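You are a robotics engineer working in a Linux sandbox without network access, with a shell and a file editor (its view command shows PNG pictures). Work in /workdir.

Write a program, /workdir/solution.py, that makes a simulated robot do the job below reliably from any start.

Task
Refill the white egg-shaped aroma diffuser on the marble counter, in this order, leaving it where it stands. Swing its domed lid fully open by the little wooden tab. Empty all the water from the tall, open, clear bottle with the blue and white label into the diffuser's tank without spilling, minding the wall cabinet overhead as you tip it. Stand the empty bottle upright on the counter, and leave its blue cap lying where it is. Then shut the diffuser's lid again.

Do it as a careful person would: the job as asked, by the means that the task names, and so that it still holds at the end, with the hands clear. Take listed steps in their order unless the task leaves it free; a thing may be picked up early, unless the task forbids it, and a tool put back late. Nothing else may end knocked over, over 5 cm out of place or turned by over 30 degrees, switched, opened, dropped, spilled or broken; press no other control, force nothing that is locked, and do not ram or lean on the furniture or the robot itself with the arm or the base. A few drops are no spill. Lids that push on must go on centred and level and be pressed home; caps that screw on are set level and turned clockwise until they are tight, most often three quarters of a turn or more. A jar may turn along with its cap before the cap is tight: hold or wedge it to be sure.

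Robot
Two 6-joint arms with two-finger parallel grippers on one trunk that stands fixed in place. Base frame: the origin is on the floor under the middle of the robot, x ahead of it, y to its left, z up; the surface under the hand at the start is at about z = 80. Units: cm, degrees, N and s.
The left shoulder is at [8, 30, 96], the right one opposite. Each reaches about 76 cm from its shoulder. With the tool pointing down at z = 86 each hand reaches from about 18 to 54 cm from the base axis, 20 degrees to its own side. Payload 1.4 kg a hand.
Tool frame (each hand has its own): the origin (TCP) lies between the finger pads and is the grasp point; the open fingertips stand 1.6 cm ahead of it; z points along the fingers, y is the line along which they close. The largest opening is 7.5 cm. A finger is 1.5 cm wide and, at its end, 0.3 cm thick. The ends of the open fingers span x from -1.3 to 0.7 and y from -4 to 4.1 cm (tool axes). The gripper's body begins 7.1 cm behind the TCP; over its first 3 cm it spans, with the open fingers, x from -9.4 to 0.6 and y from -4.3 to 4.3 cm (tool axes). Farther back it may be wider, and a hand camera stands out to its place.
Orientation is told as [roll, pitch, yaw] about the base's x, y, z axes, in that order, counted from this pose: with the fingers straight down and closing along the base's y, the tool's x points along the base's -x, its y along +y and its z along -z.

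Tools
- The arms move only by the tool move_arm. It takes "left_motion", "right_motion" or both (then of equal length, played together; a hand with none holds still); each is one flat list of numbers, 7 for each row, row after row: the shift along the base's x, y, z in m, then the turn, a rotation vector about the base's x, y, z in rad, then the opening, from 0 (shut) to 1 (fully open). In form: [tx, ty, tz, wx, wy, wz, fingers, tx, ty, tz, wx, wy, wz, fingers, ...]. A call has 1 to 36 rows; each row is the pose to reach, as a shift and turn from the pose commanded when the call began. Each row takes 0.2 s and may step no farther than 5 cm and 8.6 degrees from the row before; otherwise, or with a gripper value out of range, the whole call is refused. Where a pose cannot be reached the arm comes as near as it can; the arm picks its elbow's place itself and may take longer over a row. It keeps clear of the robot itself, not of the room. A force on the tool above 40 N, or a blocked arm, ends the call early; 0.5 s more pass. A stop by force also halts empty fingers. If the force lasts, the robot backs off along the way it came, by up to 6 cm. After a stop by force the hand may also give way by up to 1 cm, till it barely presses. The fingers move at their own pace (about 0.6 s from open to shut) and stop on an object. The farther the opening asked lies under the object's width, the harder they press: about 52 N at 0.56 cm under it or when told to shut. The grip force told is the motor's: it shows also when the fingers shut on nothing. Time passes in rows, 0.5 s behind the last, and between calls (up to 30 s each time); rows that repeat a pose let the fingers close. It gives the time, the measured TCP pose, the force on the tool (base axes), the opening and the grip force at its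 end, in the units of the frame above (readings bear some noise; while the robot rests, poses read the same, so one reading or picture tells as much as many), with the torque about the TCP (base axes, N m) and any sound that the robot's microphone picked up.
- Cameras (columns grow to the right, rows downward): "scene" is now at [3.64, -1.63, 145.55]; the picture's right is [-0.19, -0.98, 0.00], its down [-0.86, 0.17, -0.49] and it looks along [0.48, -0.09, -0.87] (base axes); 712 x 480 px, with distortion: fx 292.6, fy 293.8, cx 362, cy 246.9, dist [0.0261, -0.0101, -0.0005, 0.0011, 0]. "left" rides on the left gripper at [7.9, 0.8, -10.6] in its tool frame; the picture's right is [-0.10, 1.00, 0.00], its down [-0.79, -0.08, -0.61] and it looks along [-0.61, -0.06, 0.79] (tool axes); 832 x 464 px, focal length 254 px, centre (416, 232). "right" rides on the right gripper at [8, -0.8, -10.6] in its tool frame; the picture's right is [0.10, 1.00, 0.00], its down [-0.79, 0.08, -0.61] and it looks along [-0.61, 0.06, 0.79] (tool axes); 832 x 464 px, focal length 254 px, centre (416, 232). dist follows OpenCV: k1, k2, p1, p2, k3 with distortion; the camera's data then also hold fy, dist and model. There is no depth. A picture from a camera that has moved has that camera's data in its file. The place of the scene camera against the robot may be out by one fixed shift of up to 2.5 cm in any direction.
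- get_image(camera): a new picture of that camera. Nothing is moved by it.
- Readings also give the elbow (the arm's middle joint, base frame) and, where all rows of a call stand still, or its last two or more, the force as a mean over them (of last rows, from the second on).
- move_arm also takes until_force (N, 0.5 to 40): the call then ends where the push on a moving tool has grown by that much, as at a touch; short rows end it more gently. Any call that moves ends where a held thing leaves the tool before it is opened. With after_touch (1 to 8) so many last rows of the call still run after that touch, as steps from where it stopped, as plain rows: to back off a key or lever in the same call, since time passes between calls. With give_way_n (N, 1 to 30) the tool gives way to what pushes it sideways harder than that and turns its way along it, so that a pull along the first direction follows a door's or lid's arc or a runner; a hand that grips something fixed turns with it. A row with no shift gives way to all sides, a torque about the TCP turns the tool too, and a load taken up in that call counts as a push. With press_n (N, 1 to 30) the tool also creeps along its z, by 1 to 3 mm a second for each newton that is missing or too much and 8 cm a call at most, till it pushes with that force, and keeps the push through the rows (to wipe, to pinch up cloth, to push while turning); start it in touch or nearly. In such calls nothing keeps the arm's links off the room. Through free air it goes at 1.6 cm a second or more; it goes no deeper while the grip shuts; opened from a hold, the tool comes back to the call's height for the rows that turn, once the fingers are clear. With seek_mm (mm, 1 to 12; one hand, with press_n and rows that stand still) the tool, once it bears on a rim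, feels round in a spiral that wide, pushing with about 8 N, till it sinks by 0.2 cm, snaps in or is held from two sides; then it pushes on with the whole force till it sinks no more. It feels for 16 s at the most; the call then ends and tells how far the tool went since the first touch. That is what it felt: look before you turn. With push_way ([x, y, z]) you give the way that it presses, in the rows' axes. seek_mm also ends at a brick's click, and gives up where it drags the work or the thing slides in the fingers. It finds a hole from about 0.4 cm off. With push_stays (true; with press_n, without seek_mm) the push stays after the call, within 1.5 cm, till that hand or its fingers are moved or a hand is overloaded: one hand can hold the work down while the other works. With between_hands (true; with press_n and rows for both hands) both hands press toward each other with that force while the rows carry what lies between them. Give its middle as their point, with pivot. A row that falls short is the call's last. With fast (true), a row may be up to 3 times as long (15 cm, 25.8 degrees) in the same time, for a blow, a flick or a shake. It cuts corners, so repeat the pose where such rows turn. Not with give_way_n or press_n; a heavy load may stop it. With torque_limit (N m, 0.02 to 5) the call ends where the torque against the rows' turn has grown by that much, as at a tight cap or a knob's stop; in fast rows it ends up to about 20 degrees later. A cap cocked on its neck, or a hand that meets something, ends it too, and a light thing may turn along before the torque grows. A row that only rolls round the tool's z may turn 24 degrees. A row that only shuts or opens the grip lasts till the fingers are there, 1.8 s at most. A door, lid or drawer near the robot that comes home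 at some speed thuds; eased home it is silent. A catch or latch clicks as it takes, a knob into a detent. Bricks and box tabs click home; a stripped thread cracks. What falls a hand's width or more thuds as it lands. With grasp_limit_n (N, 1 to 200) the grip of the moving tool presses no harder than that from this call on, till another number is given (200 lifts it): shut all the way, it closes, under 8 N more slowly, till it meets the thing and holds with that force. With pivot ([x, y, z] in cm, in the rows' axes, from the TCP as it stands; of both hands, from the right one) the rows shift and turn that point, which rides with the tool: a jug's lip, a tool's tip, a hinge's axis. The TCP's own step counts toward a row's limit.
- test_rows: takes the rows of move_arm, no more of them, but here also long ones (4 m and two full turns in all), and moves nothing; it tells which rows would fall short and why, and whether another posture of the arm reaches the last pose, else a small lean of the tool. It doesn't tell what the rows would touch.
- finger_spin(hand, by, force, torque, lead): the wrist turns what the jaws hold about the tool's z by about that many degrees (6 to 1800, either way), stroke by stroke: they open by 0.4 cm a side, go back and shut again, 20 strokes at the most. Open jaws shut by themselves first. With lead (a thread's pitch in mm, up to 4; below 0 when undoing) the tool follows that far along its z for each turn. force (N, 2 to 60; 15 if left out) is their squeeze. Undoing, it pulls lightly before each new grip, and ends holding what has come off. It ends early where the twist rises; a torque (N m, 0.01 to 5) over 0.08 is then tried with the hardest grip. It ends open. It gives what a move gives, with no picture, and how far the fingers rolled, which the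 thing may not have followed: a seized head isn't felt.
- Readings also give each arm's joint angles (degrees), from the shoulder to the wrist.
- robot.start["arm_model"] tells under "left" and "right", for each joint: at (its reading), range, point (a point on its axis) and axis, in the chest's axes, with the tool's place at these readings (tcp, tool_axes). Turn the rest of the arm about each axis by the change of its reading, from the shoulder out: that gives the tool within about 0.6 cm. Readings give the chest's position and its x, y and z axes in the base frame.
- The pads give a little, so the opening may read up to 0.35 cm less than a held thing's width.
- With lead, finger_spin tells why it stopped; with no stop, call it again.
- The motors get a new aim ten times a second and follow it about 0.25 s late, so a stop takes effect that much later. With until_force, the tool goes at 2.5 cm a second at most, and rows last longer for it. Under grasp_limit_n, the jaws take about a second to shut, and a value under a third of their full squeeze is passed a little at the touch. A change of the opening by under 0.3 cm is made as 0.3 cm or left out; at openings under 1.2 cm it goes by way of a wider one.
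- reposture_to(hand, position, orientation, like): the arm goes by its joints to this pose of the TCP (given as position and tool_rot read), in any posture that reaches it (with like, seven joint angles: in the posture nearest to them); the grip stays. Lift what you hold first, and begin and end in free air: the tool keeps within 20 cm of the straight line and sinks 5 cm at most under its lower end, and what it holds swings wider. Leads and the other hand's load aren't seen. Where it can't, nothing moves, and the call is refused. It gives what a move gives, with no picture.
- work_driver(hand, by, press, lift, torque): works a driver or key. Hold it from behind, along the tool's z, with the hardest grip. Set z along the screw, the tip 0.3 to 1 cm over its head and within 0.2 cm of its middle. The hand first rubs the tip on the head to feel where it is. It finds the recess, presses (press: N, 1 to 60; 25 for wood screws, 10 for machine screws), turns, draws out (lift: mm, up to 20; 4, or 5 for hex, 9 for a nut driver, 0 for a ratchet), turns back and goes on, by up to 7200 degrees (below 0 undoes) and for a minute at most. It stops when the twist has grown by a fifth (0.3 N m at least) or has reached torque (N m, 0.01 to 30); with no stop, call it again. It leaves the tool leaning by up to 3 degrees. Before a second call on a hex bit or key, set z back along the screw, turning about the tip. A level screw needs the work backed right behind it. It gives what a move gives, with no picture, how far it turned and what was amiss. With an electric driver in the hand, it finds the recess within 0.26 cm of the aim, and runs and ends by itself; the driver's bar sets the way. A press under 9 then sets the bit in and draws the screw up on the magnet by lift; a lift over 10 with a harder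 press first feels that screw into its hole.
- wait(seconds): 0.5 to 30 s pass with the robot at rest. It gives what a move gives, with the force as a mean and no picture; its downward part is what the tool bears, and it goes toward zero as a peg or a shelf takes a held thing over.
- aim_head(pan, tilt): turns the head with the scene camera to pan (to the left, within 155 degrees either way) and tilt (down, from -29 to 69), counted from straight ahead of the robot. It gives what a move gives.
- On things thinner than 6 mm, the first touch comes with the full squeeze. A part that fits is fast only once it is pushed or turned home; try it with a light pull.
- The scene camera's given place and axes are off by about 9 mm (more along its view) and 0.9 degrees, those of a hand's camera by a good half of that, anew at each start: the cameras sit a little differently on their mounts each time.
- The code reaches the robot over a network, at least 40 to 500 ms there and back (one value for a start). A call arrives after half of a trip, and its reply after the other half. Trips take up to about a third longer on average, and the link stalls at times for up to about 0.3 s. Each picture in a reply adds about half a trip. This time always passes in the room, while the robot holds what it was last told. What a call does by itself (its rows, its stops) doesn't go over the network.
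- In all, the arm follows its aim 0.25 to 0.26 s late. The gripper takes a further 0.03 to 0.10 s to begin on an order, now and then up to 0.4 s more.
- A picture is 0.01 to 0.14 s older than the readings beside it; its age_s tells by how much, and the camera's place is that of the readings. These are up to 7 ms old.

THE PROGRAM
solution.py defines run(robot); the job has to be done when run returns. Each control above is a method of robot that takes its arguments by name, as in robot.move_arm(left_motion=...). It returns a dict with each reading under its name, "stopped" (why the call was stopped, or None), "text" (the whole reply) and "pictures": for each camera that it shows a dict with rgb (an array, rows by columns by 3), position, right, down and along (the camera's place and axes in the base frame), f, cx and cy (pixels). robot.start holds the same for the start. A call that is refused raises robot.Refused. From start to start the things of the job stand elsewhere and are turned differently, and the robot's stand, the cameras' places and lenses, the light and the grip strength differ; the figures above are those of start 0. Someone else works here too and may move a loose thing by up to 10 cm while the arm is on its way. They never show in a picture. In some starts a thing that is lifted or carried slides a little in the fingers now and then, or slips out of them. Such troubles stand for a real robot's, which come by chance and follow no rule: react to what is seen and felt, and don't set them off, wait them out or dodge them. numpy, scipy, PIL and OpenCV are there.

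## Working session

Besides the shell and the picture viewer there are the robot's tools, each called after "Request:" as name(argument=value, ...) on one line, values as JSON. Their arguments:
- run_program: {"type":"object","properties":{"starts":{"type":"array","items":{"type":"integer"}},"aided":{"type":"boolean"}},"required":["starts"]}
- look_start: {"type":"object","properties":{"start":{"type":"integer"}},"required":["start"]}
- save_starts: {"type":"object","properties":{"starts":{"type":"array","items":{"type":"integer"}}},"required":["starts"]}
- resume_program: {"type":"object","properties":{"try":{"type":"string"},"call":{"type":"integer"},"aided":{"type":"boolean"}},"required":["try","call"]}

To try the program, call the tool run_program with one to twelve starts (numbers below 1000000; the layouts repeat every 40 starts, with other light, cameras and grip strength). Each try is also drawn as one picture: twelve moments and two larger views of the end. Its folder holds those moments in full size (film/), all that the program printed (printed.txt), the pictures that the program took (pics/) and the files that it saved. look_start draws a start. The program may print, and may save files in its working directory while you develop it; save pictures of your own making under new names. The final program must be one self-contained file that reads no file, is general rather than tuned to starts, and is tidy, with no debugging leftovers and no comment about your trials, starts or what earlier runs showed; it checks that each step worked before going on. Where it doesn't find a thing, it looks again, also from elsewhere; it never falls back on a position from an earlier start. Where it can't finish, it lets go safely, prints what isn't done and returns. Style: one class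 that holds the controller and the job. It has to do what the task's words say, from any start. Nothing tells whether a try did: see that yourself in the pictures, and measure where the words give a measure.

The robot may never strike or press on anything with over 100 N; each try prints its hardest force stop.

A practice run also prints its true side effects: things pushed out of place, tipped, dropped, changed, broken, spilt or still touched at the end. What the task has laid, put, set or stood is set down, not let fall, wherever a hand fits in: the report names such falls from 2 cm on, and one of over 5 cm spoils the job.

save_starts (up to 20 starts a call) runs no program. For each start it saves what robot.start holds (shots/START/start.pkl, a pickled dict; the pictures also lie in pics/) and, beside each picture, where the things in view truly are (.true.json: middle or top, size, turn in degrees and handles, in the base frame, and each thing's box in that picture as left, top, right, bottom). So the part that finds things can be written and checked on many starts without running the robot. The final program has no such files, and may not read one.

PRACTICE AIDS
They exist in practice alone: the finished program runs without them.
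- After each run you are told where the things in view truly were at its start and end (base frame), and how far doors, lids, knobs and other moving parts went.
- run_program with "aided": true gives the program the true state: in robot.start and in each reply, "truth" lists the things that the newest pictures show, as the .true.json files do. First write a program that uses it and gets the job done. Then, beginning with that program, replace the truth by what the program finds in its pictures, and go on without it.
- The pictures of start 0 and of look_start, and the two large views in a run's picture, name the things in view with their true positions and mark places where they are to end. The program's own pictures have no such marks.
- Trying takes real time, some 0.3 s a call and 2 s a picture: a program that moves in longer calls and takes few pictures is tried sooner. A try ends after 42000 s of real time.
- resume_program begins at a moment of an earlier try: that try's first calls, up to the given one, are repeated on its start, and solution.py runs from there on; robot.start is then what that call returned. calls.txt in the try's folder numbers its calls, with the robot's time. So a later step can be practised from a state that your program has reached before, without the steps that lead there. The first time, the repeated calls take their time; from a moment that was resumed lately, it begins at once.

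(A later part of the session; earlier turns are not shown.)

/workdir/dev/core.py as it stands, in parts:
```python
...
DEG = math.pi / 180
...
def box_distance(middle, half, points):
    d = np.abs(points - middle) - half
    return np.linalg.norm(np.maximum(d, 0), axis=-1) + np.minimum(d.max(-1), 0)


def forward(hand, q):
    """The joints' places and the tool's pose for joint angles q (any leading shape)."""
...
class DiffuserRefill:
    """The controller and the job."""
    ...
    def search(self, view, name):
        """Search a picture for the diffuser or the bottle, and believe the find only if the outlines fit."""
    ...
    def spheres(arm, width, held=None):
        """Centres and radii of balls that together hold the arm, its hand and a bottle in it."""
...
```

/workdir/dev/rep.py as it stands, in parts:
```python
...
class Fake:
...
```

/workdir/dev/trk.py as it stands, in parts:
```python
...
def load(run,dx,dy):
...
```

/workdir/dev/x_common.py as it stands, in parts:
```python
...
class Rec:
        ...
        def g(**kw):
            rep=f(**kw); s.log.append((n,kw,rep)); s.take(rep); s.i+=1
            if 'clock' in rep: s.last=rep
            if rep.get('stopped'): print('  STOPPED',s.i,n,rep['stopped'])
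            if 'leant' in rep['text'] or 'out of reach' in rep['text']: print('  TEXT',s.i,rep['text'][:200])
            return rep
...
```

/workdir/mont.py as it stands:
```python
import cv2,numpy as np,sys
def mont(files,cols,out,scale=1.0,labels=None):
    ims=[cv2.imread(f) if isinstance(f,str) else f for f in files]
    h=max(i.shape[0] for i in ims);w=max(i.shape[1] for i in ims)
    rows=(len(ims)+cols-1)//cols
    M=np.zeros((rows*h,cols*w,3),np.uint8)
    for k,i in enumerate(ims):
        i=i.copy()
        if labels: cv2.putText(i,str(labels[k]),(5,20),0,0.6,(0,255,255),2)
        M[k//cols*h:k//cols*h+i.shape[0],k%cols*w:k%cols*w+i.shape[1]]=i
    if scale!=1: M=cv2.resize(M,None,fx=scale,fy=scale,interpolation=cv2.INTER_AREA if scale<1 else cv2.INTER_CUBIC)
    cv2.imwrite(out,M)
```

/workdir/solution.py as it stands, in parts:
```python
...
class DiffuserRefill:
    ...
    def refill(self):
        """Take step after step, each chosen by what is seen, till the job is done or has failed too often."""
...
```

```bash
cd /workdir && cp runs/020_start20/probe.pkl dev/probe.pkl && cat > dev/s1.py <<'E'
from off import *
import re,collections
P=pickle.load(open('/workdir/dev/probe.pkl','rb')); C=collections.Counter(); ok=[];bad=[]
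for h,path,t in P:
    m=re.search(r'row (\d+): ([^;)]*)',t)
    C[m[2] if m else t[:40]]+=1
    if not m:
        if 'every' in t: ok+=list(path)
    else:
        k=int(m[1])-1; ok+=list(path[:k])
        if 'body' in m[2] or 'itself' in m[2]: bad.append((path[k],m[2],h,t))
if __name__=='__main__':
  print(C); print(bad[0][3])
  for q,why,h,t in bad[:45]:
    a=forward('right',q); print(h[0],(q/DEG).round().astype(int),'el',a.elbow.round(),'wr',a.wrist.round(),'kn',a.knuckle.round(),'cam',(a.tcp+a.axes@[8.6,0,-11.3]).round(),'tcp',a.tcp.round(),why[-12:])
E
python3 dev/s1.py
```

```text
Counter({'every row is in reach': 704, "the arm would meet the robot's body": 159, 'the arm would meet the other arm': 37})
right hand would fall short: row 29, 30 (row 29: the arm would meet the robot's body; short by 0.4 cm and 2.0 degrees; no clear posture reaches the last pose from here; it does with the tool turned by [-5.0, -5.0, -13.0] degrees about the base axes)
r [ 76 -43 140  53 156  36] el [  2. -45. 115.] wr [  8. -21. 118.] kn [  9. -18. 112.] cam [ 10. -22.  99.] tcp [ 23. -20. 102.] robot's body
r [-25  -9 150  51  74  71] el [  4. -29. 122.] wr [ 22. -38. 107.] kn [ 21. -37.  99.] cam [ 22. -23.  99.] tcp [ 20. -27.  85.] robot's body
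l [ 70  32 111  79 109 -21] el [ 11. -15. 118.] wr [ 18.   3. 102.] kn [16. -1. 97.] cam [ 18. -14. 103.] tcp [ 18. -16.  89.] robot's body
l [ 85   9 137   6 135 -79] el [  7. -24. 122.] wr [  8.  -5. 105.] kn [ 8. -2. 98.] cam [ 21.  -8. 102.] tcp [24.  0. 91.] robot's body
r [ -7 -34 141  77 127 -97] el [ -7. -29. 118.] wr [ 18. -31. 116.] kn [ 18. -31. 109.] cam [ 18. -45. 112.] tcp [ 16. -45.  98.] robot's body
r [-20   2 149  67  34 -75] el [  9. -31. 122.] wr [ 25. -37. 104.] kn [ 21. -35.  98.] cam [  9. -34.  90.] tcp [ 16. -22.  89.] robot's body
r [ 86  24 139 -45 144 -43] el [  7. -17. 120.] wr [ 8. -4. 99.] kn [ 8.  2. 95.] cam [17. -6. 89.] tcp [24.  6. 89.] robot's body
r [ 42  15 139  53 110 -38] el [ 13. -24. 121.] wr [ 25. -13. 102.] kn [ 22. -16.  95.] cam [ 21. -29.  98.] tcp [ 20. -28.  84.] robot's body
r [ 35 -43 136  77 151  60] el [ -7. -39. 115.] wr [ 13. -25. 120.] kn [ 14. -24. 113.] cam [ 11. -26.  99.] tcp [ 22. -35. 101.] robot's body
r [ 33  24 143  72 119 -73] el [ 17. -23. 120.] wr [ 26. -17.  97.] kn [ 21. -20.  94.] cam [ 28. -32.  98.] tcp [ 18. -36.  89.] robot's body
r [  2  32 144  75 139 -60] el [ 22. -29. 118.] wr [ 30. -29.  94.] kn [ 23. -29.  92.] cam [ 26. -41. 100.] tcp [ 15. -45.  91.] robot's body
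r [ 68  55 113 -75  95 102] el [ 15.  -8. 111.] wr [19.  2. 89.] kn [22.  9. 88.] cam [13. 20. 91.] tcp [26. 26. 88.] robot's body
r [-16 -40 146  62  85 -47] el [ -8. -26. 116.] wr [ 16. -33. 115.] kn [ 17. -33. 108.] cam [  8. -40. 100.] tcp [ 18. -35.  91.] robot's body
r [ 20 -26 139  52 126  12] el [ -3. -33. 120.] wr [ 21. -25. 116.] kn [ 22. -24. 108.] cam [ 12. -29.  99.] tcp [ 25. -33.  94.] robot's body
l [ 22   0 146  69 121 -83] el [  8. -29. 122.] wr [ 25. -22. 105.] kn [ 21. -24.  99.] cam [ 26. -37. 102.] tcp [ 19. -38.  90.] robot's body
r [ 99  11  99  -5 170   0] el [  5. -23. 122.] wr [  1.   2. 119.] kn [  0.   9. 117.] cam [  6.   7. 104.] tcp [ 16.  13. 112.] robot's body
r [ 63  -1 145  73 133  -6] el [  7. -29. 122.] wr [ 15. -11. 106.] kn [ 13. -15. 100.] cam [ 12. -28. 106.] tcp [ 19. -30.  93.] robot's body
r [ 35  31 141  51 130  63] el [ 19. -21. 119.] wr [ 27. -16.  95.] kn [ 22. -19.  90.] cam [  9. -21.  85.] tcp [ 17. -32.  80.] robot's body
r [ 38  -6 151  41 149  77] el [  6. -30. 122.] wr [ 20. -19. 106.] kn [ 20. -19.  98.] cam [ 15. -20.  85.] tcp [ 25. -30.  86.] robot's body
r [ 67  41 117  79 161  37] el [ 14. -12. 116.] wr [19.  1. 96.] kn [17. -4. 91.] cam [ 14. -17.  95.] tcp [ 27. -18.  90.] robot's body
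r [ 78  22 122  31 145 -45] el [  9. -18. 120.] wr [ 13.   0. 104.] kn [13.  1. 97.] cam [ 20. -10. 101.] tcp [27. -5. 90.] robot's body
l [  69   26  140  -46   89 -100] el [ 11. -17. 120.] wr [15. -6. 97.] kn [18. -0. 94.] cam [32.  0. 93.] tcp [27. 12. 86.] robot's body
r [ 66  20 133  74 130  15] el [ 10. -20. 121.] wr [ 17.  -5. 102.] kn [ 15. -10.  97.] cam [ 10. -22. 102.] tcp [ 19. -25.  91.] robot's body
r [  3 -38 142  42  93   2] el [ -8. -31. 117.] wr [ 17. -29. 117.] kn [ 21. -29. 111.] cam [ 13. -29.  99.] tcp [ 27. -30.  94.] robot's body
r [ 49 -29 137  58 125  19] el [ -1. -38. 119.] wr [ 15. -19. 117.] kn [ 16. -18. 110.] cam [  9. -25. 100.] tcp [ 22. -23.  95.] robot's body
r [-16  27 126  72  66   6] el [ 19. -34. 120.] wr [ 35. -38. 100.] kn [ 30. -37.  95.] cam [ 19. -30. 101.] tcp [ 19. -26.  88.] robot's body
r [  9  29 133  75 135  17] el [ 21. -28. 119.] wr [ 34. -26.  98.] kn [ 28. -27.  94.] cam [ 16. -30. 101.] tcp [ 17. -39.  90.] robot's body
r [ 30  -2 136  69 119  17] el [  7. -29. 122.] wr [ 26. -18. 110.] kn [ 23. -20. 103.] cam [ 11. -26. 102.] tcp [ 18. -31.  90.] robot's body
r [ 88  54  74  75 161  60] el [  7.  -7. 112.] wr [  8.  16. 102.] kn [ 8. 13. 95.] cam [ 9.  3. 86.] tcp [22.  7. 87.] robot's body
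r [ 84   0 148  25 156  22] el [  6. -28. 122.] wr [  8. -10. 105.] kn [ 8. -9. 97.] cam [ 10. -21.  89.] tcp [ 22. -14.  89.] robot's body
l [ 63  44  96  -5  39 -39] el [ 15. -12. 115.] wr [ 25.   6. 100.] kn [27. 11. 95.] cam [28. 10. 81.] tcp [20. 22. 84.] robot's body
r [ 58 -10 152  47 129 -24] el [  5. -32. 122.] wr [ 15. -16. 106.] kn [ 15. -17.  99.] cam [ 14. -31. 100.] tcp [ 21. -28.  88.] robot's body
r [ 50 -10 138  55 131  21] el [  4. -32. 122.] wr [ 19. -14. 111.] kn [ 19. -15. 104.] cam [ 11. -24.  98.] tcp [ 23. -25.  91.] robot's body
r [ 63  18 151 -53 112  13] el [ 11. -21. 121.] wr [ 15. -11.  98.] kn [18. -5. 95.] cam [18. -5. 81.] tcp [29.  3. 84.] robot's body
l [ 66  20 122  63 119 -11] el [ 11. -20. 121.] wr [ 19.  -2. 105.] kn [17. -5. 98.] cam [ 16. -19. 101.] tcp [ 21. -17.  88.] robot's body
l [  7 -22 138  71 147  57] el [ -2. -31. 120.] wr [ 23. -28. 115.] kn [ 22. -28. 108.] cam [ 13. -28.  97.] tcp [ 19. -40.  96.] robot's body
r [  84   11  150  -32  149 -109] el [  7. -23. 122.] wr [  8.  -9. 101.] kn [ 9. -4. 96.] cam [ 19.  -8. 104.] tcp [25. -1. 94.] robot's body
r [ 64  22 144 -58  85  16] el [ 11. -19. 121.] wr [16. -9. 98.] kn [20. -3. 96.] cam [16.  0. 83.] tcp [23. 12. 87.] robot's body
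l [ 43 -13 142  39  71 -35] el [  3. -33. 122.] wr [ 20. -17. 111.] kn [ 21. -16. 104.] cam [ 18. -26.  94.] tcp [ 19. -14.  87.] robot's body
r [  3  -8 152  32  20  13] el [  4. -30. 122.] wr [ 23. -29. 106.] kn [ 24. -29.  98.] cam [ 11. -24.  99.] tcp [ 19. -13.  93.] robot's body
r [ 65  17 150 -48  90 -82] el [ 10. -21. 121.] wr [ 15. -11.  99.] kn [18. -5. 95.] cam [31. -7. 91.] tcp [28.  6. 87.] robot's body
r [ 67  34 109 -13  59 -40] el [ 13. -15. 118.] wr [ 20.   3. 102.] kn [23.  8. 97.] cam [27.  7. 84.] tcp [21. 20. 84.] robot's body
r [ 30  13 139  51 123  13] el [ 13. -26. 122.] wr [ 27. -17. 103.] kn [ 25. -19.  96.] cam [ 13. -26.  96.] tcp [ 21. -31.  85.] robot's body
r [ 91  18 133  18 167 -36] el [  6. -20. 121.] wr [  6.  -3. 103.] kn [ 6. -1. 96.] cam [ 13. -13. 100.] tcp [22. -4. 94.] robot's body
r [ 29 -39 147  61 104 -51] el [ -7. -37. 117.] wr [ 15. -25. 115.] kn [ 17. -24. 107.] cam [ 15. -37. 103.] tcp [ 20. -30.  92.] robot's body
```

```bash
cd /workdir && cat > dev/s2.py <<'E'
from s1 import *
from scipy.optimize import minimize
B=np.array([b[0] for b in bad]+[np.radians([60.7,-8.5,148.6,-0.3,151.5,43.3]),np.radians([67.1,52.2,114.1,-71.6,147.2,93.3]),np.radians([69.1,53.6,109.2,-64.8,147.6,92.9])]); O=np.array(ok)
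cb,r=DiffuserRefill.spheres(forward('right',B),7.5); co,_=DiffuserRefill.spheres(forward('right',O),7.5)
for c in (cb,co): c[...,1]=np.abs(c[...,1])
near=((co[...,0]-r<24)&(co[...,2]-r<103)).any(1)|((co[...,0]-r<12)&(co[...,1]-r<10)).any(1); co=co[near]; print(len(co))
def gap(c,p,each=False):
    d=[]
    for x1,y0,y1,z1 in p.reshape(-1,4): 
        lo=np.array([-2,y0,0]); hi=np.array([x1,y1,z1]); d.append((box_distance((lo+hi)/2,(hi-lo)/2,c)-r).min(1))
    return np.array(d) if each else np.min(d,0)
def f(p): return 6*(np.maximum(gap(cb,p)+.3,0)**1.5).sum()+np.minimum(np.maximum(-gap(co,p),0),3).sum()
p=np.array([12,24,36,99, 15,-5,6,94, 5,-5,4,140, 14,-5,38,88.])
p=minimize(f,p,method='Powell',options=dict(xtol=.05,ftol=1e-3,maxfev=1500)).x
print(p.reshape(-1,4),f(p)); g=gap(cb,p); print(np.sort(g)[-12:],g[-3:],np.bincount(gap(cb,p,True).argmin(0)),np.percentile(g,[5,25,50])); g=gap(co,p); print((g<0).sum(),(g<-1).sum(),(g<-2).sum())
E
python3 dev/s2.py
```

```text
12581
[[ 11.16  25.99  32.75 100.45]
 [ -2.27  -5.     3.48  95.  ]
 [ -1.66  -5.     5.15 140.  ]
 [ 16.52  -5.    42.9   86.13]] 304.31852363685766
[0.58 0.67 0.85 0.97 1.19 1.35 1.43 1.5  1.55 1.62 2.1  2.1 ] [-0.75  2.1   2.1 ] [ 45   0   2 115] [-2.51 -1.34 -0.83]
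232 38 7
```

```bash
cd /workdir && cat >> dev/s2.py <<'E'
# which ball is nearest in the stops, and how near the same ball comes in clear postures
def each(c,p):
    return np.min([box_distance((np.array([-2,y0,0])+[x1,y1,z1])/2,(np.array([x1,y1,z1])-[-2,y0,0])/2,c)-r for x1,y0,y1,z1 in p.reshape(-1,4)],0)
eb,eo=each(cb,p),each(co,p)
for k in range(len(r)):
    m=eb.argmin(1)==k
    if m.any() or eo[:,k].min()<0: print(k,r[k],m.sum(),eb[m,k].max(initial=-9).round(1),'clear down to',eo[:,k].min().round(1))
E
sed -i 's/^p=minimize.*/p=np.array([11.2,26,33,100.5,-1.6,-5,5,140,16.5,-5,43,86.1])/' dev/s2.py; python3 dev/s2.py
```

```text
12581
[[ 11.2  26.   33.  100.5]
 [ -1.6  -5.    5.  140. ]
 [ 16.5  -5.   43.   86.1]] 305.3727417685043
[0.55 0.62 0.89 0.92 1.2  1.38 1.39 1.46 1.51 1.63 2.13 2.13] [-0.72  2.13  2.13] [ 45   2 115] [-2.5  -1.38 -0.81]
238 35 6
0 0.3 3 -0.3 clear down to -0.3
1 0.3 2 -0.5 clear down to -0.1
2 0.3 4 -0.3 clear down to -0.3
3 0.3 4 1.4 clear down to -0.2
4 0.45 0 -9.0 clear down to -0.3
5 0.45 1 -0.6 clear down to -0.2
6 0.45 0 -9.0 clear down to -0.0
7 0.45 0 -9.0 clear down to -0.1
8 0.6 2 0.2 clear down to -0.1
9 0.6 0 -9.0 clear down to -0.0
10 0.6 0 -9.0 clear down to -0.2
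11 0.6 1 -0.2 clear down to 0.0
12 0.9 0 -9.0 clear down to -0.4
14 1.0 2 -0.7 clear down to -0.7
15 1.0 1 -1.2 clear down to -0.3
16 1.4 13 1.5 clear down to -0.9
17 1.4 1 -0.8 clear down to 0.5
18 1.4 9 0.6 clear down to -0.5
19 1.4 0 -9.0 clear down to -0.0
20 1.5 35 0.0 clear down to -1.6
21 1.5 1 -1.5 clear down to -0.7
22 1.8 1 -0.9 clear down to -0.5
23 1.8 4 -0.1 clear down to -1.1
24 1.8 4 0.3 clear down to 0.1
30 1.8 1 -1.0 clear down to -0.2
31 3.1 2 0.3 clear down to 0.4
33 3.1 4 -0.3 clear down to -0.5
34 2.4 57 1.6 clear down to -2.5
35 1.0 0 -9.0 clear down to -0.5
38 3.8 4 -1.2 clear down to -1.4
40 4.3 6 2.1 clear down to 0.4
```

```bash
cd /workdir; for r in 012_start22 012_start33 013_start26 015_start8; do echo $r; grep -E "swing|plan [rl].*\[\[|NO" runs/$r/notes.txt | sed -E 's/ B \[.*miss/ miss/; s/ D \[[^]]*\] ([0-9]+) \/ \[[^]]*\]/ t\1/; s/^\[[0-9]+\] //; s/swing //' | tr '\n' ';' | sed 's/plan/\nplan/g'; echo; done
```

```text
012_start22

plan right 0.1 [[16.0, 0.0, 96.0], [8.0, 8.0, 84.0]];r 9 lid 4.2 /9 t0 miss [-0.1 -0.2 -0.7] ;r 18 lid 16.4 /18 t0 miss [-0.1  0.  -0. ] ;r 27 lid 26.1 /27 t0 miss [ 0.1 -0.1  0.1] ;r 36 lid 35.8 /36 t0 miss [ 0.  -0.   0.3] ;r 45 lid 43.7 /45 t0 miss [-0.1 -0.   0.7] ;r 54 lid 43.7 /54 t0 miss [ 0.  -0.1  0.9] ;r 63 lid 43.7 /63 t0 miss [ 0.  -0.1 -0. ] ;r 72 lid 43.7 /72 t0 miss [ 0.1 -0.   0. ] ;r 81 lid 43.7 /81 t0 miss [-0.1  0.  -0. ] ;r 90 lid 43.7 /90 t0 miss [ 0.  -0.1 -0.1] ;r 99 lid 43.7 /99 t0 miss [ 0.  -0.1 -0. ] ;r 108 lid 43.7 /105 t0 miss [ 0.1 -0.2 -0.2] ;
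plan right 0.0 [[24.0, -8.0, 0.0], [24.0, -8.0, -12.0]];r 50 lid 49.7 /50 t0 miss [ 0.  -0.  -0.2] ;r 55 lid 55.0 /55 t0 miss [-0.  -0.   0.1] ;r 60 lid 60.8 /60 t0 miss [0.  0.  0.3] ;r 66 lid 65.3 /66 t0 miss [-0.   0.1  0.2] ;r 71 lid 70.6 /71 t0 miss [-0.   0.1  0.2] ;r 76 lid 75.5 /76 t0 miss [ 0.  0. -0.] ;r 82 lid 81.5 /82 t0 miss [ 0.1 -0.  -0.1] ;r 87 lid 86.8 /87 t0 miss [ 0.  -0.  -0.1] ;r 92 lid 92.7 /92 t0 miss [ 0.1 -0.  -0.1] ;r 97 lid 97.9 /97 t0 miss [ 0.1  0.  -0.1] ;r 103 lid 103.1 /103 t0 miss [-0.  0. -0.] ;r 108 lid 105.0 /105 t2 miss [0.1 0.1 0.3] ;
012_start33

plan left 2.7 [[-40.0, 16.0, -60.0], [-56.0, 8.0, -24.0]];l 9 lid 2.0 /9 t0 miss [ 0.   0.2 -1.5] ;l 18 lid 4.2 /18 t2 miss [-0. -0. -2.] ;l 27 lid 35.0 /27 t0 miss [-0.4 -0.4  1. ] ;l 36 lid 39.7 /36 t0 miss [-0.1 -0.3  0.4] ;l 45 lid 46.9 /45 t0 miss [-0.   0.   0.1] ;l 54 lid 55.6 /54 t0 miss [ 0.1  0.1 -0. ] ;l 63 lid 63.7 /63 t1 miss [-0.1  0.1 -0.1] ;l 72 lid 72.1 /72 t2 miss [-0.3 -0.1 -0.1] ;l 81 lid 80.8 /81 t1 miss [-0.2 -0.1 -0.1] ;l 90 lid 90.8 /90 t0 miss [-0.3 -0.1 -0.1] ;l 99 lid 100.2 /99 t0 miss [-0.3 -0.2 -0.1] ;l 108 lid 105.0 /105 t1 miss [ 0.1 -0.   0.3] ;
plan right 0.2 [[48.0, 48.0, -84.0], [40.0, 48.0, -84.0]];r 94 lid 96.4 /94 t0 miss [-0.2 -0.  -0.3] ;r 85 lid 86.9 /85 t0 miss [-0.2 -0.  -0.2] ;r 77 lid 77.4 /77 t0 miss [-0.1  0.1 -0.2] ;r 68 lid 68.7 /68 t0 miss [-0.1 -0.1  0.1] ;r 59 lid 58.8 /59 t0 miss [0.1 0.  0.2] ;r 50 lid 50.2 /50 t0 miss [-0.  -0.   0.2] ;r 41 lid 42.1 /41 t0 miss [-0.1 -0.   0.2] ;r 32 lid 31.9 /32 t0 miss [0.1 0.  0.1] ;r 24 lid 24.1 /24 t0 miss [ 0.2 -0.   0.3] ;r 15 lid 13.8 /15 t0 miss [0.4 0.1 0.1] ;r 6 lid 0.8 /6 t0 miss [ 0.   0.  -0.8] ;r -3 lid -0.0 /0 t0 miss [0.4 0.1 0.4] ;
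013_start26

plan left 0.1 [[-8.0, 0.0, -96.0], [16.0, -8.0, -96.0]];
plan left 0.1 [[-8.0, 0.0, -96.0], [16.0, -8.0, -96.0]];
plan right 0.1 [[48.0, 8.0, 96.0], [32.0, 8.0, 96.0]];r 9 lid 6.4 /9 t0 miss [-0.3  0.1 -0.3] ;r 18 lid 18.2 /18 t0 miss [0.  0.1 0.2] ;r 27 lid 25.5 /27 t0 miss [ 0.  -0.1 -0.1] ;r 36 lid 34.4 /36 t0 miss [ 0.  -0.1 -0.1] ;r 45 lid 44.5 /45 t0 miss [0.  0.  0.3] ;r 54 lid 52.2 /54 t0 miss [ 0.1 -0.1 -0.1] ;r 63 lid 61.8 /63 t0 miss [ 0.1  0.  -0.1] ;r 72 lid 70.3 /72 t0 miss [ 0.   0.1 -0.1] ;r 81 lid 80.0 /81 t0 miss [0.1 0.  0. ] ;r 90 lid 89.8 /90 t0 miss [0.2 0.  0.1] ;r 99 lid 98.9 /99 t0 miss [0.1 0.  0.1] ;r 108 lid 105.0 /105 t1 miss [0.  0.1 0.2] ;
015_start8

plan right 0.2 [[-32.0, 0.0, -96.0], [-16.0, 16.0, -84.0]];r 9 lid 6.6 /9 t0 miss [-0.  -0.  -0.4] ;r 18 lid 17.6 /18 t0 miss [ 0.   0.  -0.1] ;r 27 lid 28.1 /27 t0 miss [0.1 0.1 0.2] ;r 36 lid 35.5 /36 t0 miss [-0.  -0.1 -0. ] ;r 45 lid 43.8 /45 t0 miss [-0.1 -0.1 -0.2] ;r 54 lid 53.3 /54 t0 miss [-0.1 -0.2 -0.1] ;r 63 lid 64.6 /63 t0 miss [ 0.  -0.   0.4] ;r 72 lid 73.9 /72 t0 miss [0.1 0.1 0.4] ;r 81 lid 82.1 /81 t0 miss [-0.1  0.   0.4] ;r 90 lid 91.5 /90 t0 miss [ 0. -0. -0.] ;r 99 lid 100.8 /99 t0 miss [ 0.   0.1 -0. ] ;r 108 lid 105.0 /105 t2 miss [-0.  -0.   0.1] ;
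```

```bash
cd /workdir && cat > dev/f1.py <<'E'
"joint lag against direction"
import sys; sys.path.insert(0,'/workdir/dev')
from rep import *
run=sys.argv[1]; m=load(f'/workdir/runs/{run}/solution.py'); rb=Fake(run); j=m.Dev(rb); j.log=[]
send=j.send; D=m.DEG
def s2(h,path,**o):
    q0=j.joints[h].copy(); r=send(h,path,**o); q=j.joints[h]
    if h=='right' and r and len(path)>4: print(rb.i,'q',(q/D).round().astype(int),'moved',((q-q0)/D)[:4].round(1),'lag',((j.command[h]-q)/D).round(2),'F',j.force[h].round())
    return r
j.send=s2
try: j.refill()
except End: pass
E
python3 dev/f1.py 012_start22 | head -52
```

```text
3 q [ 0 24 76 79 90  0] moved [ -0.2  -2.5 -17.   19.6] lag [ 0.17 -0.37 -0.84  0.39  0.1  -0.03] F [-5.  1. -4.]
7 q [ -4 -37 119  62  91   1] moved [ -3.4 -60.7  43.3 -17.6] lag [-0.69 -0.16  0.32 -0.42 -0.31 -0.2 ] F [ 1. -0.  2.]
13 q [ 19  48 127 -85  93  98] moved [  23.    84.4    7.8 -146.8] lag [ 0.47  0.73  0.33 -0.45  0.45  0.23] F [1. 0. 2.]
15 q [ 17  47 127 -85  91  98] moved [-2.8 -0.5 -0.4 -0.3] lag [-0.14 -0.63 -0.48 -0.22 -0.14  0.2 ] F [-0.  1.  0.]
20 q [ 14  48 124 -83  88  98] moved [-3.3  0.7 -2.6  1.5] lag [-0.25  0.85 -0.66  0.6  -0.5  -0.33] F [-5. -2.  4.]
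28 q [ 13  44 125 -79  86  98] moved [-0.3 -3.4  0.5  3.9] lag [-0.07 -1.48  0.12  0.46 -0.22  0.36] F [ 2.  1. -4.]
29 q [ 16  40 126 -76  94  98] moved [ 2.6 -4.3  0.7  3.2] lag [ 0.29 -1.03  0.22 -0.3   0.57  0.02] F [ 4.  1. -4.]
30 q [ 16  37 125 -73  97  98] moved [ 0.6 -2.6 -1.1  3.5] lag [-0.09 -1.06 -0.5  -0.53  0.26 -0.3 ] F [-1.  0. -4.]
31 q [ 16  33 123 -63  97  98] moved [-0.4 -4.6 -1.8  9.1] lag [-0.24 -1.17 -0.6   0.25  0.02  0.37] F [ 0.  0. -3.]
32 q [ 15  28 119 -51  96  99] moved [-0.7 -4.4 -3.8 12.4] lag [-0.23 -0.72 -0.83  0.41  0.18  0.22] F [-0.  0. -4.]
33 q [ 14  29 115 -48  96  99] moved [-0.7  0.3 -3.7  2.8] lag [-0.36  0.62 -0.78  0.98 -0.55 -0.48] F [-4. -0.  0.]
34 q [ 13  30 112 -45  94  99] moved [-1.1  1.6 -3.9  3.6] lag [-0.2   0.62 -0.83  0.96 -0.23 -0.44] F [-4. -1.  0.]
35 q [ 12  32 107 -42  93  99] moved [-0.8  1.6 -4.4  2.9] lag [-0.28  0.57 -0.65  0.82 -0.41 -0.48] F [-4. -1.  0.]
36 q [ 11  33 102 -37  92  90] moved [-0.9  1.2 -5.1  4.3] lag [-0.29  0.77 -0.77  0.37 -0.19 -0.55] F [-4. -0.  1.]
37 q [ 11  36  97 -35  92  86] moved [-0.9  2.5 -5.1  2.6] lag [-0.23  0.84 -0.79  0.48 -0.5  -0.5 ] F [-7. -1.  1.]
38 q [ 10  38  92 -33  91  86] moved [-0.8  2.9 -5.   1.9] lag [-0.29  0.88 -0.72  0.55 -0.64 -0.63] F [-6. -0. -0.]
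39 q [  9  42  87 -31  90  86] moved [-0.9  3.3 -4.9  1.8] lag [-0.11  0.8  -0.56  0.31 -0.33 -0.27] F [-11.  -1.   1.]
40 q [ 10  40  90 -31  90  86] moved [ 0.8 -2.   3.  -0.3] lag [ 0.16 -0.73  0.63 -1.17  0.26  0.3 ] F [ 6. -0. -1.]
41 q [ 13  31 103 -36  93  86] moved [ 2.9 -9.  13.2 -4.3] lag [ 0.28 -0.88  0.38 -0.57  0.7   0.27] F [ 5. -0. -2.]
42 q [ -4 -36 118  63  90   0] moved [-16.5 -66.8  15.3  98.5] lag [-0.42 -0.55  0.86  0.24 -0.37 -0.68] F [1. 1. 2.]
47 q [ 19  33 130 -80  84   3] moved [  23.1   69.2   11.1 -143.2] lag [ 0.23  0.91 -0.67 -0.9   0.35 -0.34] F [-4. -2.  2.]
49 q [ 16  34 124 -77  81   3] moved [-3.1  1.2 -5.7  3.8] lag [-0.29  0.61 -0.48  0.34 -0.57  0.49] F [-3. -1.  1.]
54 q [ 14  35 120 -74  79   4] moved [-2.4  0.7 -4.5  3.4] lag [-0.22  0.6  -0.53  0.7  -0.45  0.23] F [-4. -0.  1.]
59 q [ 14  34 118 -70  79  -3] moved [-0.  -1.3 -2.5  3.8] lag [-0.01 -0.93 -0.81  0.26  0.05 -0.5 ] F [ 0. -0. -3.]
60 q [ 14  33 116 -68  79  -9] moved [ 0.  -0.6 -1.8  2.1] lag [ 0.02 -0.54 -0.85  0.34  0.06 -0.45] F [-3. -1. -2.]
61 q [ 13  33 113 -66  78  -9] moved [-0.7  0.5 -2.5  1.6] lag [-0.22  0.5  -0.67  0.7   0.1   0.18] F [-5. -0.  1.]
62 q [ 13  34 111 -64  78  -8] moved [-0.4  0.4 -2.2  2.2] lag [-0.4   0.7  -0.82  0.64 -0.21  0.28] F [-7. -0.  1.]
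63 q [ 12  35 109 -63  77  -8] moved [-0.7  0.9 -2.6  1.5] lag [-0.28  0.74 -0.72  0.82  0.14  0.09] F [-6. -1. -0.]
64 q [ 12  36 106 -61  77  -8] moved [-0.5  1.  -2.5  1.9] lag [-0.35  0.77 -0.73  0.53 -0.14 -0.28] F [-5. -1.  1.]
65 q [ 11  37 103 -59  76  -8] moved [-0.6  1.3 -2.8  1.5] lag [-0.23  0.58 -0.48  0.46 -0.06 -0.12] F [-5.  0.  0.]
66 q [ 11  38 101 -58  76  -8] moved [-0.5  1.2 -2.5  1.2] lag [-0.2   0.67 -0.63  0.52  0.2  -0.32] F [-5. -2.  0.]
67 q [ 10  40  98 -57  75  -8] moved [-0.4  1.6 -2.9  1.2] lag [-0.29  0.5  -0.42  0.49 -0.08  0.01] F [-5.  0.  1.]
68 q [ 10  41  95 -55  75  -8] moved [-0.4  1.4 -2.6  1.3] lag [-0.4   0.72 -0.58  0.29 -0.38  0.03] F [-6.  0.  1.]
69 q [  9  43  93 -55  74  -8] moved [-0.5  1.7 -2.6  0.7] lag [-0.34  0.77 -0.79  0.62 -0.11  0.28] F [-10.  -1.   1.]
70 q [  9  45  90 -54  74  -8] moved [-0.3  1.7 -3.2  1.1] lag [-0.47  0.86 -0.42  0.54 -0.32  0.28] F [-7. -0.  0.]
71 q [  9  43  93 -55  74  -8] moved [ 0.3 -1.5  3.4 -1. ] lag [ 0.16 -0.99  0.37 -0.3   0.75 -0.16] F [ 5. -0. -2.]
72 q [ 12  34 106 -58  78  -8] moved [ 3.  -9.1 12.7 -3.4] lag [ 0.22 -0.89  0.44 -0.5   0.31 -0.53] F [ 5.  1. -2.]
73 q [ -4 -37 120  62  90   0] moved [-16.6 -71.1  13.9 120.4] lag [-0.22  0.42 -0.28  0.51  0.2  -0.  ] F [-0.  2. -3.]
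Setback: the right arm was stopped on its way.
80 q [ 10 -36 113  66  90  -1] moved [-51.2 -27.  -35.4  66.4] lag [-0.03  0.41 -1.11  0.93 -0.36  0.12] F [-0.  2. -3.]
Setback: the right arm was stopped on its way.
89 q [ -1 -43 119  56  75  -1] moved [-62.  -36.1 -28.1  56.5] lag [ 0.66  0.25 -1.21  1.07 -0.14  0.23] F [-0.  3. -4.]
Setback: the right arm was stopped on its way.
98 q [ -4 -37 120  61  90   0] moved [-66.5 -29.8 -26.8  56.8] lag [-0.17  0.52 -1.58  1.35 -0.45  0.01] F [ 1.  1. -3.]
Setback: the right arm was stopped on its way.
not done
```

```bash
cd /workdir && ls && cat build.sh && cat src/00_head.py
```

```text
build.sh
crops.py
dev
ex.sh
mont.py
pics
runs
shots
solution.py
src
start0
tab.py
v
#!/bin/bash
cd /workdir; cat src/*.py > dev/core.py; cat src/*.py "$@" > solution.py
"""Refill the aroma diffuser: open its lid, empty the bottle into it, stand the bottle up, shut the lid.

Lengths are in cm and angles in radians. One Kalman filter holds where the things are and how far
the arms and cameras are from their readings; it is fed by fitting outlines to the pictures. Every
motion is planned with the arm's own kinematics against a model of the room.
"""
import math
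from types import SimpleNamespace

import cv2
import numpy as np
from scipy.ndimage import distance_transform_edt, grey_erosion, map_coordinates
from scipy.spatial.transform import Rotation

DEG = math.pi / 180
UP = np.array([0.0, 0.0, 1.0])
HANDS = ("right", "left")
CAMERAS = ("scene",) + HANDS
OTHER = {"right": "left", "left": "right"}
SIDE = {"right": 1, "left": -1}
THINGS = ("bottle", "diffuser")

# The arm, from the shoulder out.
ARM_BASE = {hand: np.array([6.0, -30.0 * side, 96.0]) for hand, side in SIDE.items()}
SHOULDER, UPPER_ARM, FOREARM, WRIST, HAND, CRANK = 2.0, 26.4, 25.22, 7.4, 16.62, 4.4
FOREARM_BEND = 13.76 * DEG
JOINT_LOW = np.radians([-140, -84, 24, -86, 8, -116])
JOINT_HIGH = np.radians([140, 114, 166, 86, 172, 116])
JOINT_FRICTION = np.radians([0.28, 0.72, 0.58, 0.42, 0.3, 0.38])
REST = np.radians([-4, -36, 119, 62, 90, 0])
# Where the head looks, and how the arms are turned from their rest, to see the counter anew.
LOOKS = ((-12, 50, [0, 0, 0, 0, 0, 0]), (-25, 56, [14, 0, -6, 4, 0, 0]), (0, 46, [4, -6, 0, -6, -15, 0]))
TOOL_DOWN = np.diag([-1.0, 1.0, -1.0])
FULL_OPENING = 7.5
CAMERA_PLACE = {"right": np.array([8.02, -0.75, -10.52]), "left": np.array([7.91, 0.86, -10.63])}
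CAMERA_AXES = {hand: np.array([[0.0975 * side, 0.9952, 0.0], [-0.7871, 0.0771 * side, -0.612],
                               [-0.6091, 0.0596 * side, 0.7908]]).T for hand, side in SIDE.items()}
# A finger's outline as its own camera sees it (tool axes, y counted outward from the pad).
FINGER_OUTLINE = np.array([[-3.51, 0, -2.4], [-0.7, 0, 1.6], [0.59, 0, 1.6], [0.59, 0.26, 1.6],
                           [0.71, 0.66, -1.22], [0.74, 1.88, -4.2]])
FINGER_HULL = np.vstack([FINGER_OUTLINE, [[0.8, 2.6, -5.4], [0.8, 2.6, -6.5], [0.8, 0, -6.5], [-5, 0, -4]]])
PALM_HULL = np.array([[x, y, z] for x in (-9.2, 0.8) for y in (-4.5, 4.5) for z in (-5.4, -8.3)])
# Points on the ends of the shut fingers.
FINGERTIP = np.array([0.0, 0.0, 1.6])
FINGERTIP_POINTS = np.array([[0.6 - share * (1.3 + 0.7 * back), side * (0.26 + 0.145 * back), 1.6 - back]
                             for back in (0, 0.25, 0.5, 0.8, 1.1, 1.5, 1.9, 2.4, 3.0, 3.8)
                             for share in (0, 0.3, 0.65, 1) for side in (1, -1)])
# Balls (x, y, z, radius) that hold a finger and the rest of the hand; the first of them are the fingers' ends.
FINGER_BALLS = np.array([[-0.45, 0.13, 1.35, 0.3], [0.35, 0.13, 1.35, 0.3], [-1.3, 0.2, 0, 0.45], [0.3, 0.2, 0, 0.45],
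                         [-2.3, 0.35, -1.5, 0.6], [0.2, 0.35, -1.5, 0.6], [-3.3, 0.6, -3.2, 0.9], [-0.1, 0.7, -3.2, 1.0],
                         [-0.4, 1.3, -5.2, 1.4], [-4.2, 1.3, -5.0, 1.4], [-7.7, 1.2, -5.3, 1.5]])
TIP_BALLS = 14
HAND_BALLS = np.array([[x, y, -7.2, 1.8] for x in (-7.8, -4.3, -0.7) for y in (-3.2, 0, 3.2)]
                      + [[-4.4, 0, z, 3.1] for z in (-10.5, -13.5, -16.5)]
                      + [[8.6, 0, -11.3, 2.4], [4.5, 0, -11.3, 1.0], [1, 0, -11.3, 1.0]])

# The furniture, and the centimetre grid on which the things that stand about are mapped.
COUNTER, COUNTER_DEPTH = 80.0, 55.0
MAP_CORNER, MAP_SIZE = np.array([15.0, -62.0, COUNTER]), (72, 112, 40)
TILE_HEIGHT, TALLEST = 15.08, 24.0
CABINET_HEIGHT, CABINET_DEPTH = 50.0, 25.0

# The diffuser as (radius, height) profiles; its x axis points from the hinge to the tab.
FOOT_PROFILE = np.array([[5.34, 0.0], [6.08, 1.2], [5.9, 3.6]])
BODY_PROFILE = np.array([[5.28, 3.6], [5.56, 5.5], [5.22, 8.3], [4.63, 11.0]])
DOME_PROFILE = np.array([[4.62, 11.05], [3.25, 12.9], [1.8, 13.65], [0.3, 14.1]])
HINGE = np.array([-4.8, 0.0, 11.1])
TAB_MIDDLE, TAB_HALF = np.array([4.94, 0.0, 11.5]), np.array([0.79, 1.11, 0.18])
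LID_OPEN, OPEN_ENOUGH, SHUT_ENOUGH = 105 * DEG, 97 * DEG, 3.5 * DEG
DIFFUSER_SPREAD = [2.5, 2.5, 0.15, 1.3 * DEG, 1.3 * DEG, 0.25]

# The bottle: its profile, and the heights of its blue band, label line and neck ring.
BOTTLE_RADIUS, BOTTLE_HEIGHT, NECK_RADIUS = 3.39, 18.8, 1.51
BOTTLE_PROFILE = np.array([[3.4, 0.0], [3.4, 13.5], [1.6, 17.0], [1.5, 18.8]])
BOTTLE_BALLS = np.array([[0, 0, z, r] for z, r in ((2.4, 3.8), (5.5, 3.7), (8.5, 3.7), (11.5, 3.7), (15, 2.7), (17.6, 1.8))])
BAND_LOW, BAND_HIGH, LABEL_TOP, NECK_RING = 2.49, 4.12, 11.45, 17.31
LIP = np.array([1.25, 0.0, BOTTLE_HEIGHT])
BOTTLE_SPREAD = [2.5, 2.5, 0.03, 0.003, 0.003]
# How far a thing may have been nudged on the counter, and the bottle may have slid in the fingers.
NUDGE = {"diffuser": np.array([0.9, 0.9, 0, 0.005, 0.005, 0.12]), "bottle": np.array([0.9, 0.9, 0, 0, 0])}
SLIP = np.array([1.2, 0.05, 0.8, 5 * DEG, 8 * DEG])
# Ways to hold it (the tool's dip, the height of the grip), and from how far ahead and above the hand comes.
GRIPS = ((13 * DEG, 9.1), (18 * DEG, 7.8), (7 * DEG, 10.4))
APPROACH = (-7.0, 1.5)
LIFT, SQUEEZE = 4.0, 20
# The pour: tilt, then how far the lip stays short of the tank's middle and over its rim.
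POUR = np.array([[0, 11, 12], [15, 8.5, 10.8], [30, 5.5, 8.7], [44, 2.8, 6.2], [56, 1.5, 4.2], [68, 1.2, 3.0],
                 [80, 1.2, 2.3], [92, 1.1, 2.0], [104, 0.9, 2.0], [116, 0.6, 2.0], [127, 0.4, 2.0]]) * [DEG, 1, 1]

# Plans that cost more than this touch something or overrun a joint.
FEASIBLE = 50

# Kinds of outline, told along the outline's outward normal.
COOLER, WARMER, BLUE_LINE, ANY_EDGE, TILE_EDGE, BRIGHTER = range(6)


def unit(v):
    return v / (np.linalg.norm(v, axis=-1, keepdims=True) + 1e-12)


def about(axis, angle):
    """Rotation matrices about the x (0), y (1) or z (2) axis."""
    angle = np.asarray(angle, float)
    i, j = (axis + 1) % 3, (axis + 2) % 3
    m = np.zeros(angle.shape + (3, 3))
    m[..., axis, axis] = 1
    m[..., i, i] = m[..., j, j] = np.cos(angle)
    m[..., j, i] = np.sin(angle)
    m[..., i, j] = -m[..., j, i]
    return m


def turn(vector):
    """The rotation matrices of rotation vectors."""
    return Rotation.from_rotvec(vector).as_matrix()


def turn_vector(matrix):
    return Rotation.from_matrix(matrix).as_rotvec()


def tilted(xy):
    return turn([xy[0], xy[1], 0.0])


def rotate(matrix, vector):
    return np.einsum("...ij,...j->...i", matrix, vector)


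def along(points, at):
    """Places on the broken lines through rows of points, with at running from 0 to 1."""
    at = np.asarray(at) * (points.shape[-2] - 1)
    k = np.minimum(at.astype(int), points.shape[-2] - 2)
    return points[..., k, :] + (points[..., k + 1, :] - points[..., k, :]) * (at - k)[..., None]


def tool_axes(heading, dip, roll):
    """Axes of a tool that points at a heading, dips under the level and is rolled about its fingers."""
    return about(2, heading) @ about(1, np.asarray(dip) - math.pi / 2) @ TOOL_DOWN @ about(2, roll)


def circle(radius, height, count=32):
    a = np.arange(count) * 2 * math.pi / count
    return np.column_stack([radius * np.cos(a), radius * np.sin(a), np.full(count, height)])


def revolve(profile):
    return np.vstack([circle(r, z) for r, z in profile])


def profile_distance(profile, points):
    """Signed distance, a little short at the edges, from the convex solid that a profile sweeps out."""
    r, z = np.hypot(points[..., 0], points[..., 1]), points[..., 2]
    side = -np.inf
    for (r0, z0), (r1, z1) in zip(profile[:-1], profile[1:]):
        side = np.maximum(side, ((r - r0) * (z1 - z0) - (z - z0) * (r1 - r0)) / math.hypot(r1 - r0, z1 - z0))
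    return np.maximum(side, np.maximum(profile[0, 1] - z, z - profile[-1, 1]))


def box_distance(middle, half, points):
    d = np.abs(points - middle) - half
    return np.linalg.norm(np.maximum(d, 0), axis=-1) + np.minimum(d.max(-1), 0)


def forward(hand, q):
    """The joints' places and the tool's pose for joint angles q (any leading shape)."""
    side, q = SIDE[hand], np.asarray(q, float)
    swing = about(2, side * q[..., 0])
    pitch = q[..., 1] + q[..., 2] + q[..., 3]
    shoulder = ARM_BASE[hand] + SHOULDER * swing[..., 0]
    elbow = shoulder + UPPER_ARM * (swing @ about(1, q[..., 1]))[..., 2]
    wrist = elbow + FOREARM * (swing @ about(1, q[..., 1] + q[..., 2] - FOREARM_BEND))[..., 2]
    link = swing @ about(1, pitch)
    knuckle = wrist + WRIST * link[..., 2]
    axes = link @ about(0, side * (q[..., 4] - math.pi / 2)) @ about(2, side * q[..., 5])
    tcp = knuckle + HAND * axes[..., 2] + CRANK * axes[..., 0]
    return SimpleNamespace(shoulder=shoulder, elbow=elbow, wrist=wrist, knuckle=knuckle,
                           motor=-link[..., 0], tcp=tcp, axes=axes)


def inverse(hand, tcp, axes):
    """Joint angles for tool poses; a pose out of reach gets an elbow angle below its range."""
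    side = SIDE[hand]
    w = tcp - HAND * axes[..., 2] - CRANK * axes[..., 0] - ARM_BASE[hand]
    swing = np.arctan2(w[..., 1], w[..., 0])
    local = about(2, -swing) @ axes
    z, x = local[..., 2], local[..., 0]
    pitch = np.arctan2(z[..., 0], z[..., 2]) % (2 * math.pi)
    u = np.hypot(w[..., 0], w[..., 1]) - SHOULDER - WRIST * np.sin(pitch)
    v = w[..., 2] - WRIST * np.cos(pitch)
    c = (u * u + v * v - UPPER_ARM ** 2 - FOREARM ** 2) / (2 * UPPER_ARM * FOREARM)
    bend = np.arccos(np.clip(c, -1, 1))
    lift = np.arctan2(u, v) - np.arctan2(FOREARM * np.sin(bend), UPPER_ARM + FOREARM * np.cos(bend))
    elbow = bend + FOREARM_BEND - np.maximum(c - 1, 0)
    x0 = np.stack([np.cos(pitch), np.zeros_like(pitch), -np.sin(pitch)], -1)
    roll = np.arctan2((x * np.cross(z, x0)).sum(-1), (x * x0).sum(-1))
    return np.stack([side * swing, lift, elbow, pitch - lift - elbow,
                     math.pi / 2 - side * np.arcsin(np.clip(z[..., 1], -1, 1)), side * roll], -1)


def joint_room(q):
    """How far the joint nearest to an end of its range is from it."""
    return np.minimum(q - JOINT_LOW, JOINT_HIGH - q).min(-1)


def shortfall(value, wanted):
    """A cost that grows as a margin is used up, and is unbearable once it is gone."""
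    return 4 * np.maximum(1 - value / wanted, 0) ** 2 + 1000 * (value < 0)


def cheapest_path(layers, toll):
    """The cheapest way through layers of costs on a grid, by one cell a layer at most; toll is by axis."""
    offsets = np.indices((3,) * len(toll)) - 1
    fees = np.tensordot(toll, np.abs(offsets), 1)
    totals = [layers[0]]
    for layer in layers[1:]:
        totals.append(layer + grey_erosion(totals[-1], structure=-fees, mode="nearest"))
    cells = [np.array(np.unravel_index(np.argmin(totals[-1]), layers[0].shape))]
    for total in totals[-2::-1]:
        near = np.clip(cells[-1] + offsets.reshape(len(toll), -1).T, 0, np.array(total.shape) - 1)
        cells.append(near[np.argmin(total[tuple(near.T)] + fees.ravel())])
    return np.array(cells[::-1]), totals[-1].min() / len(layers)


def grid(*axes):
    return np.stack(np.meshgrid(*axes, indexing="ij"), -1)


class Trouble(Exception):
    """Something did not go as planned."""


class DiffuserRefill:
    """The controller and the job."""

    def __init__(self, robot):
        self.robot = robot
        self.random = np.random.default_rng(0)
        self.joints, self.width, self.force = {}, {}, {}
        self.read(robot.start)
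        self.command = {hand: self.joints[hand].copy() for hand in HANDS}
        self.sag = {hand: np.zeros(6) for hand in HANDS}
        self.opening = {hand: FULL_OPENING for hand in HANDS}
        self.pictured_at = {hand: self.joints[hand].copy() for hand in HANDS}
        self.holder = None
        self.home = None
        self.lid_touched = self.emptied = False
        self.setbacks = 0
        self.grip_axes = np.eye(3)
        self.clutter = np.full(MAP_SIZE, 50.0)
        self.side_wall = -45.0
        self.start_filter()
```

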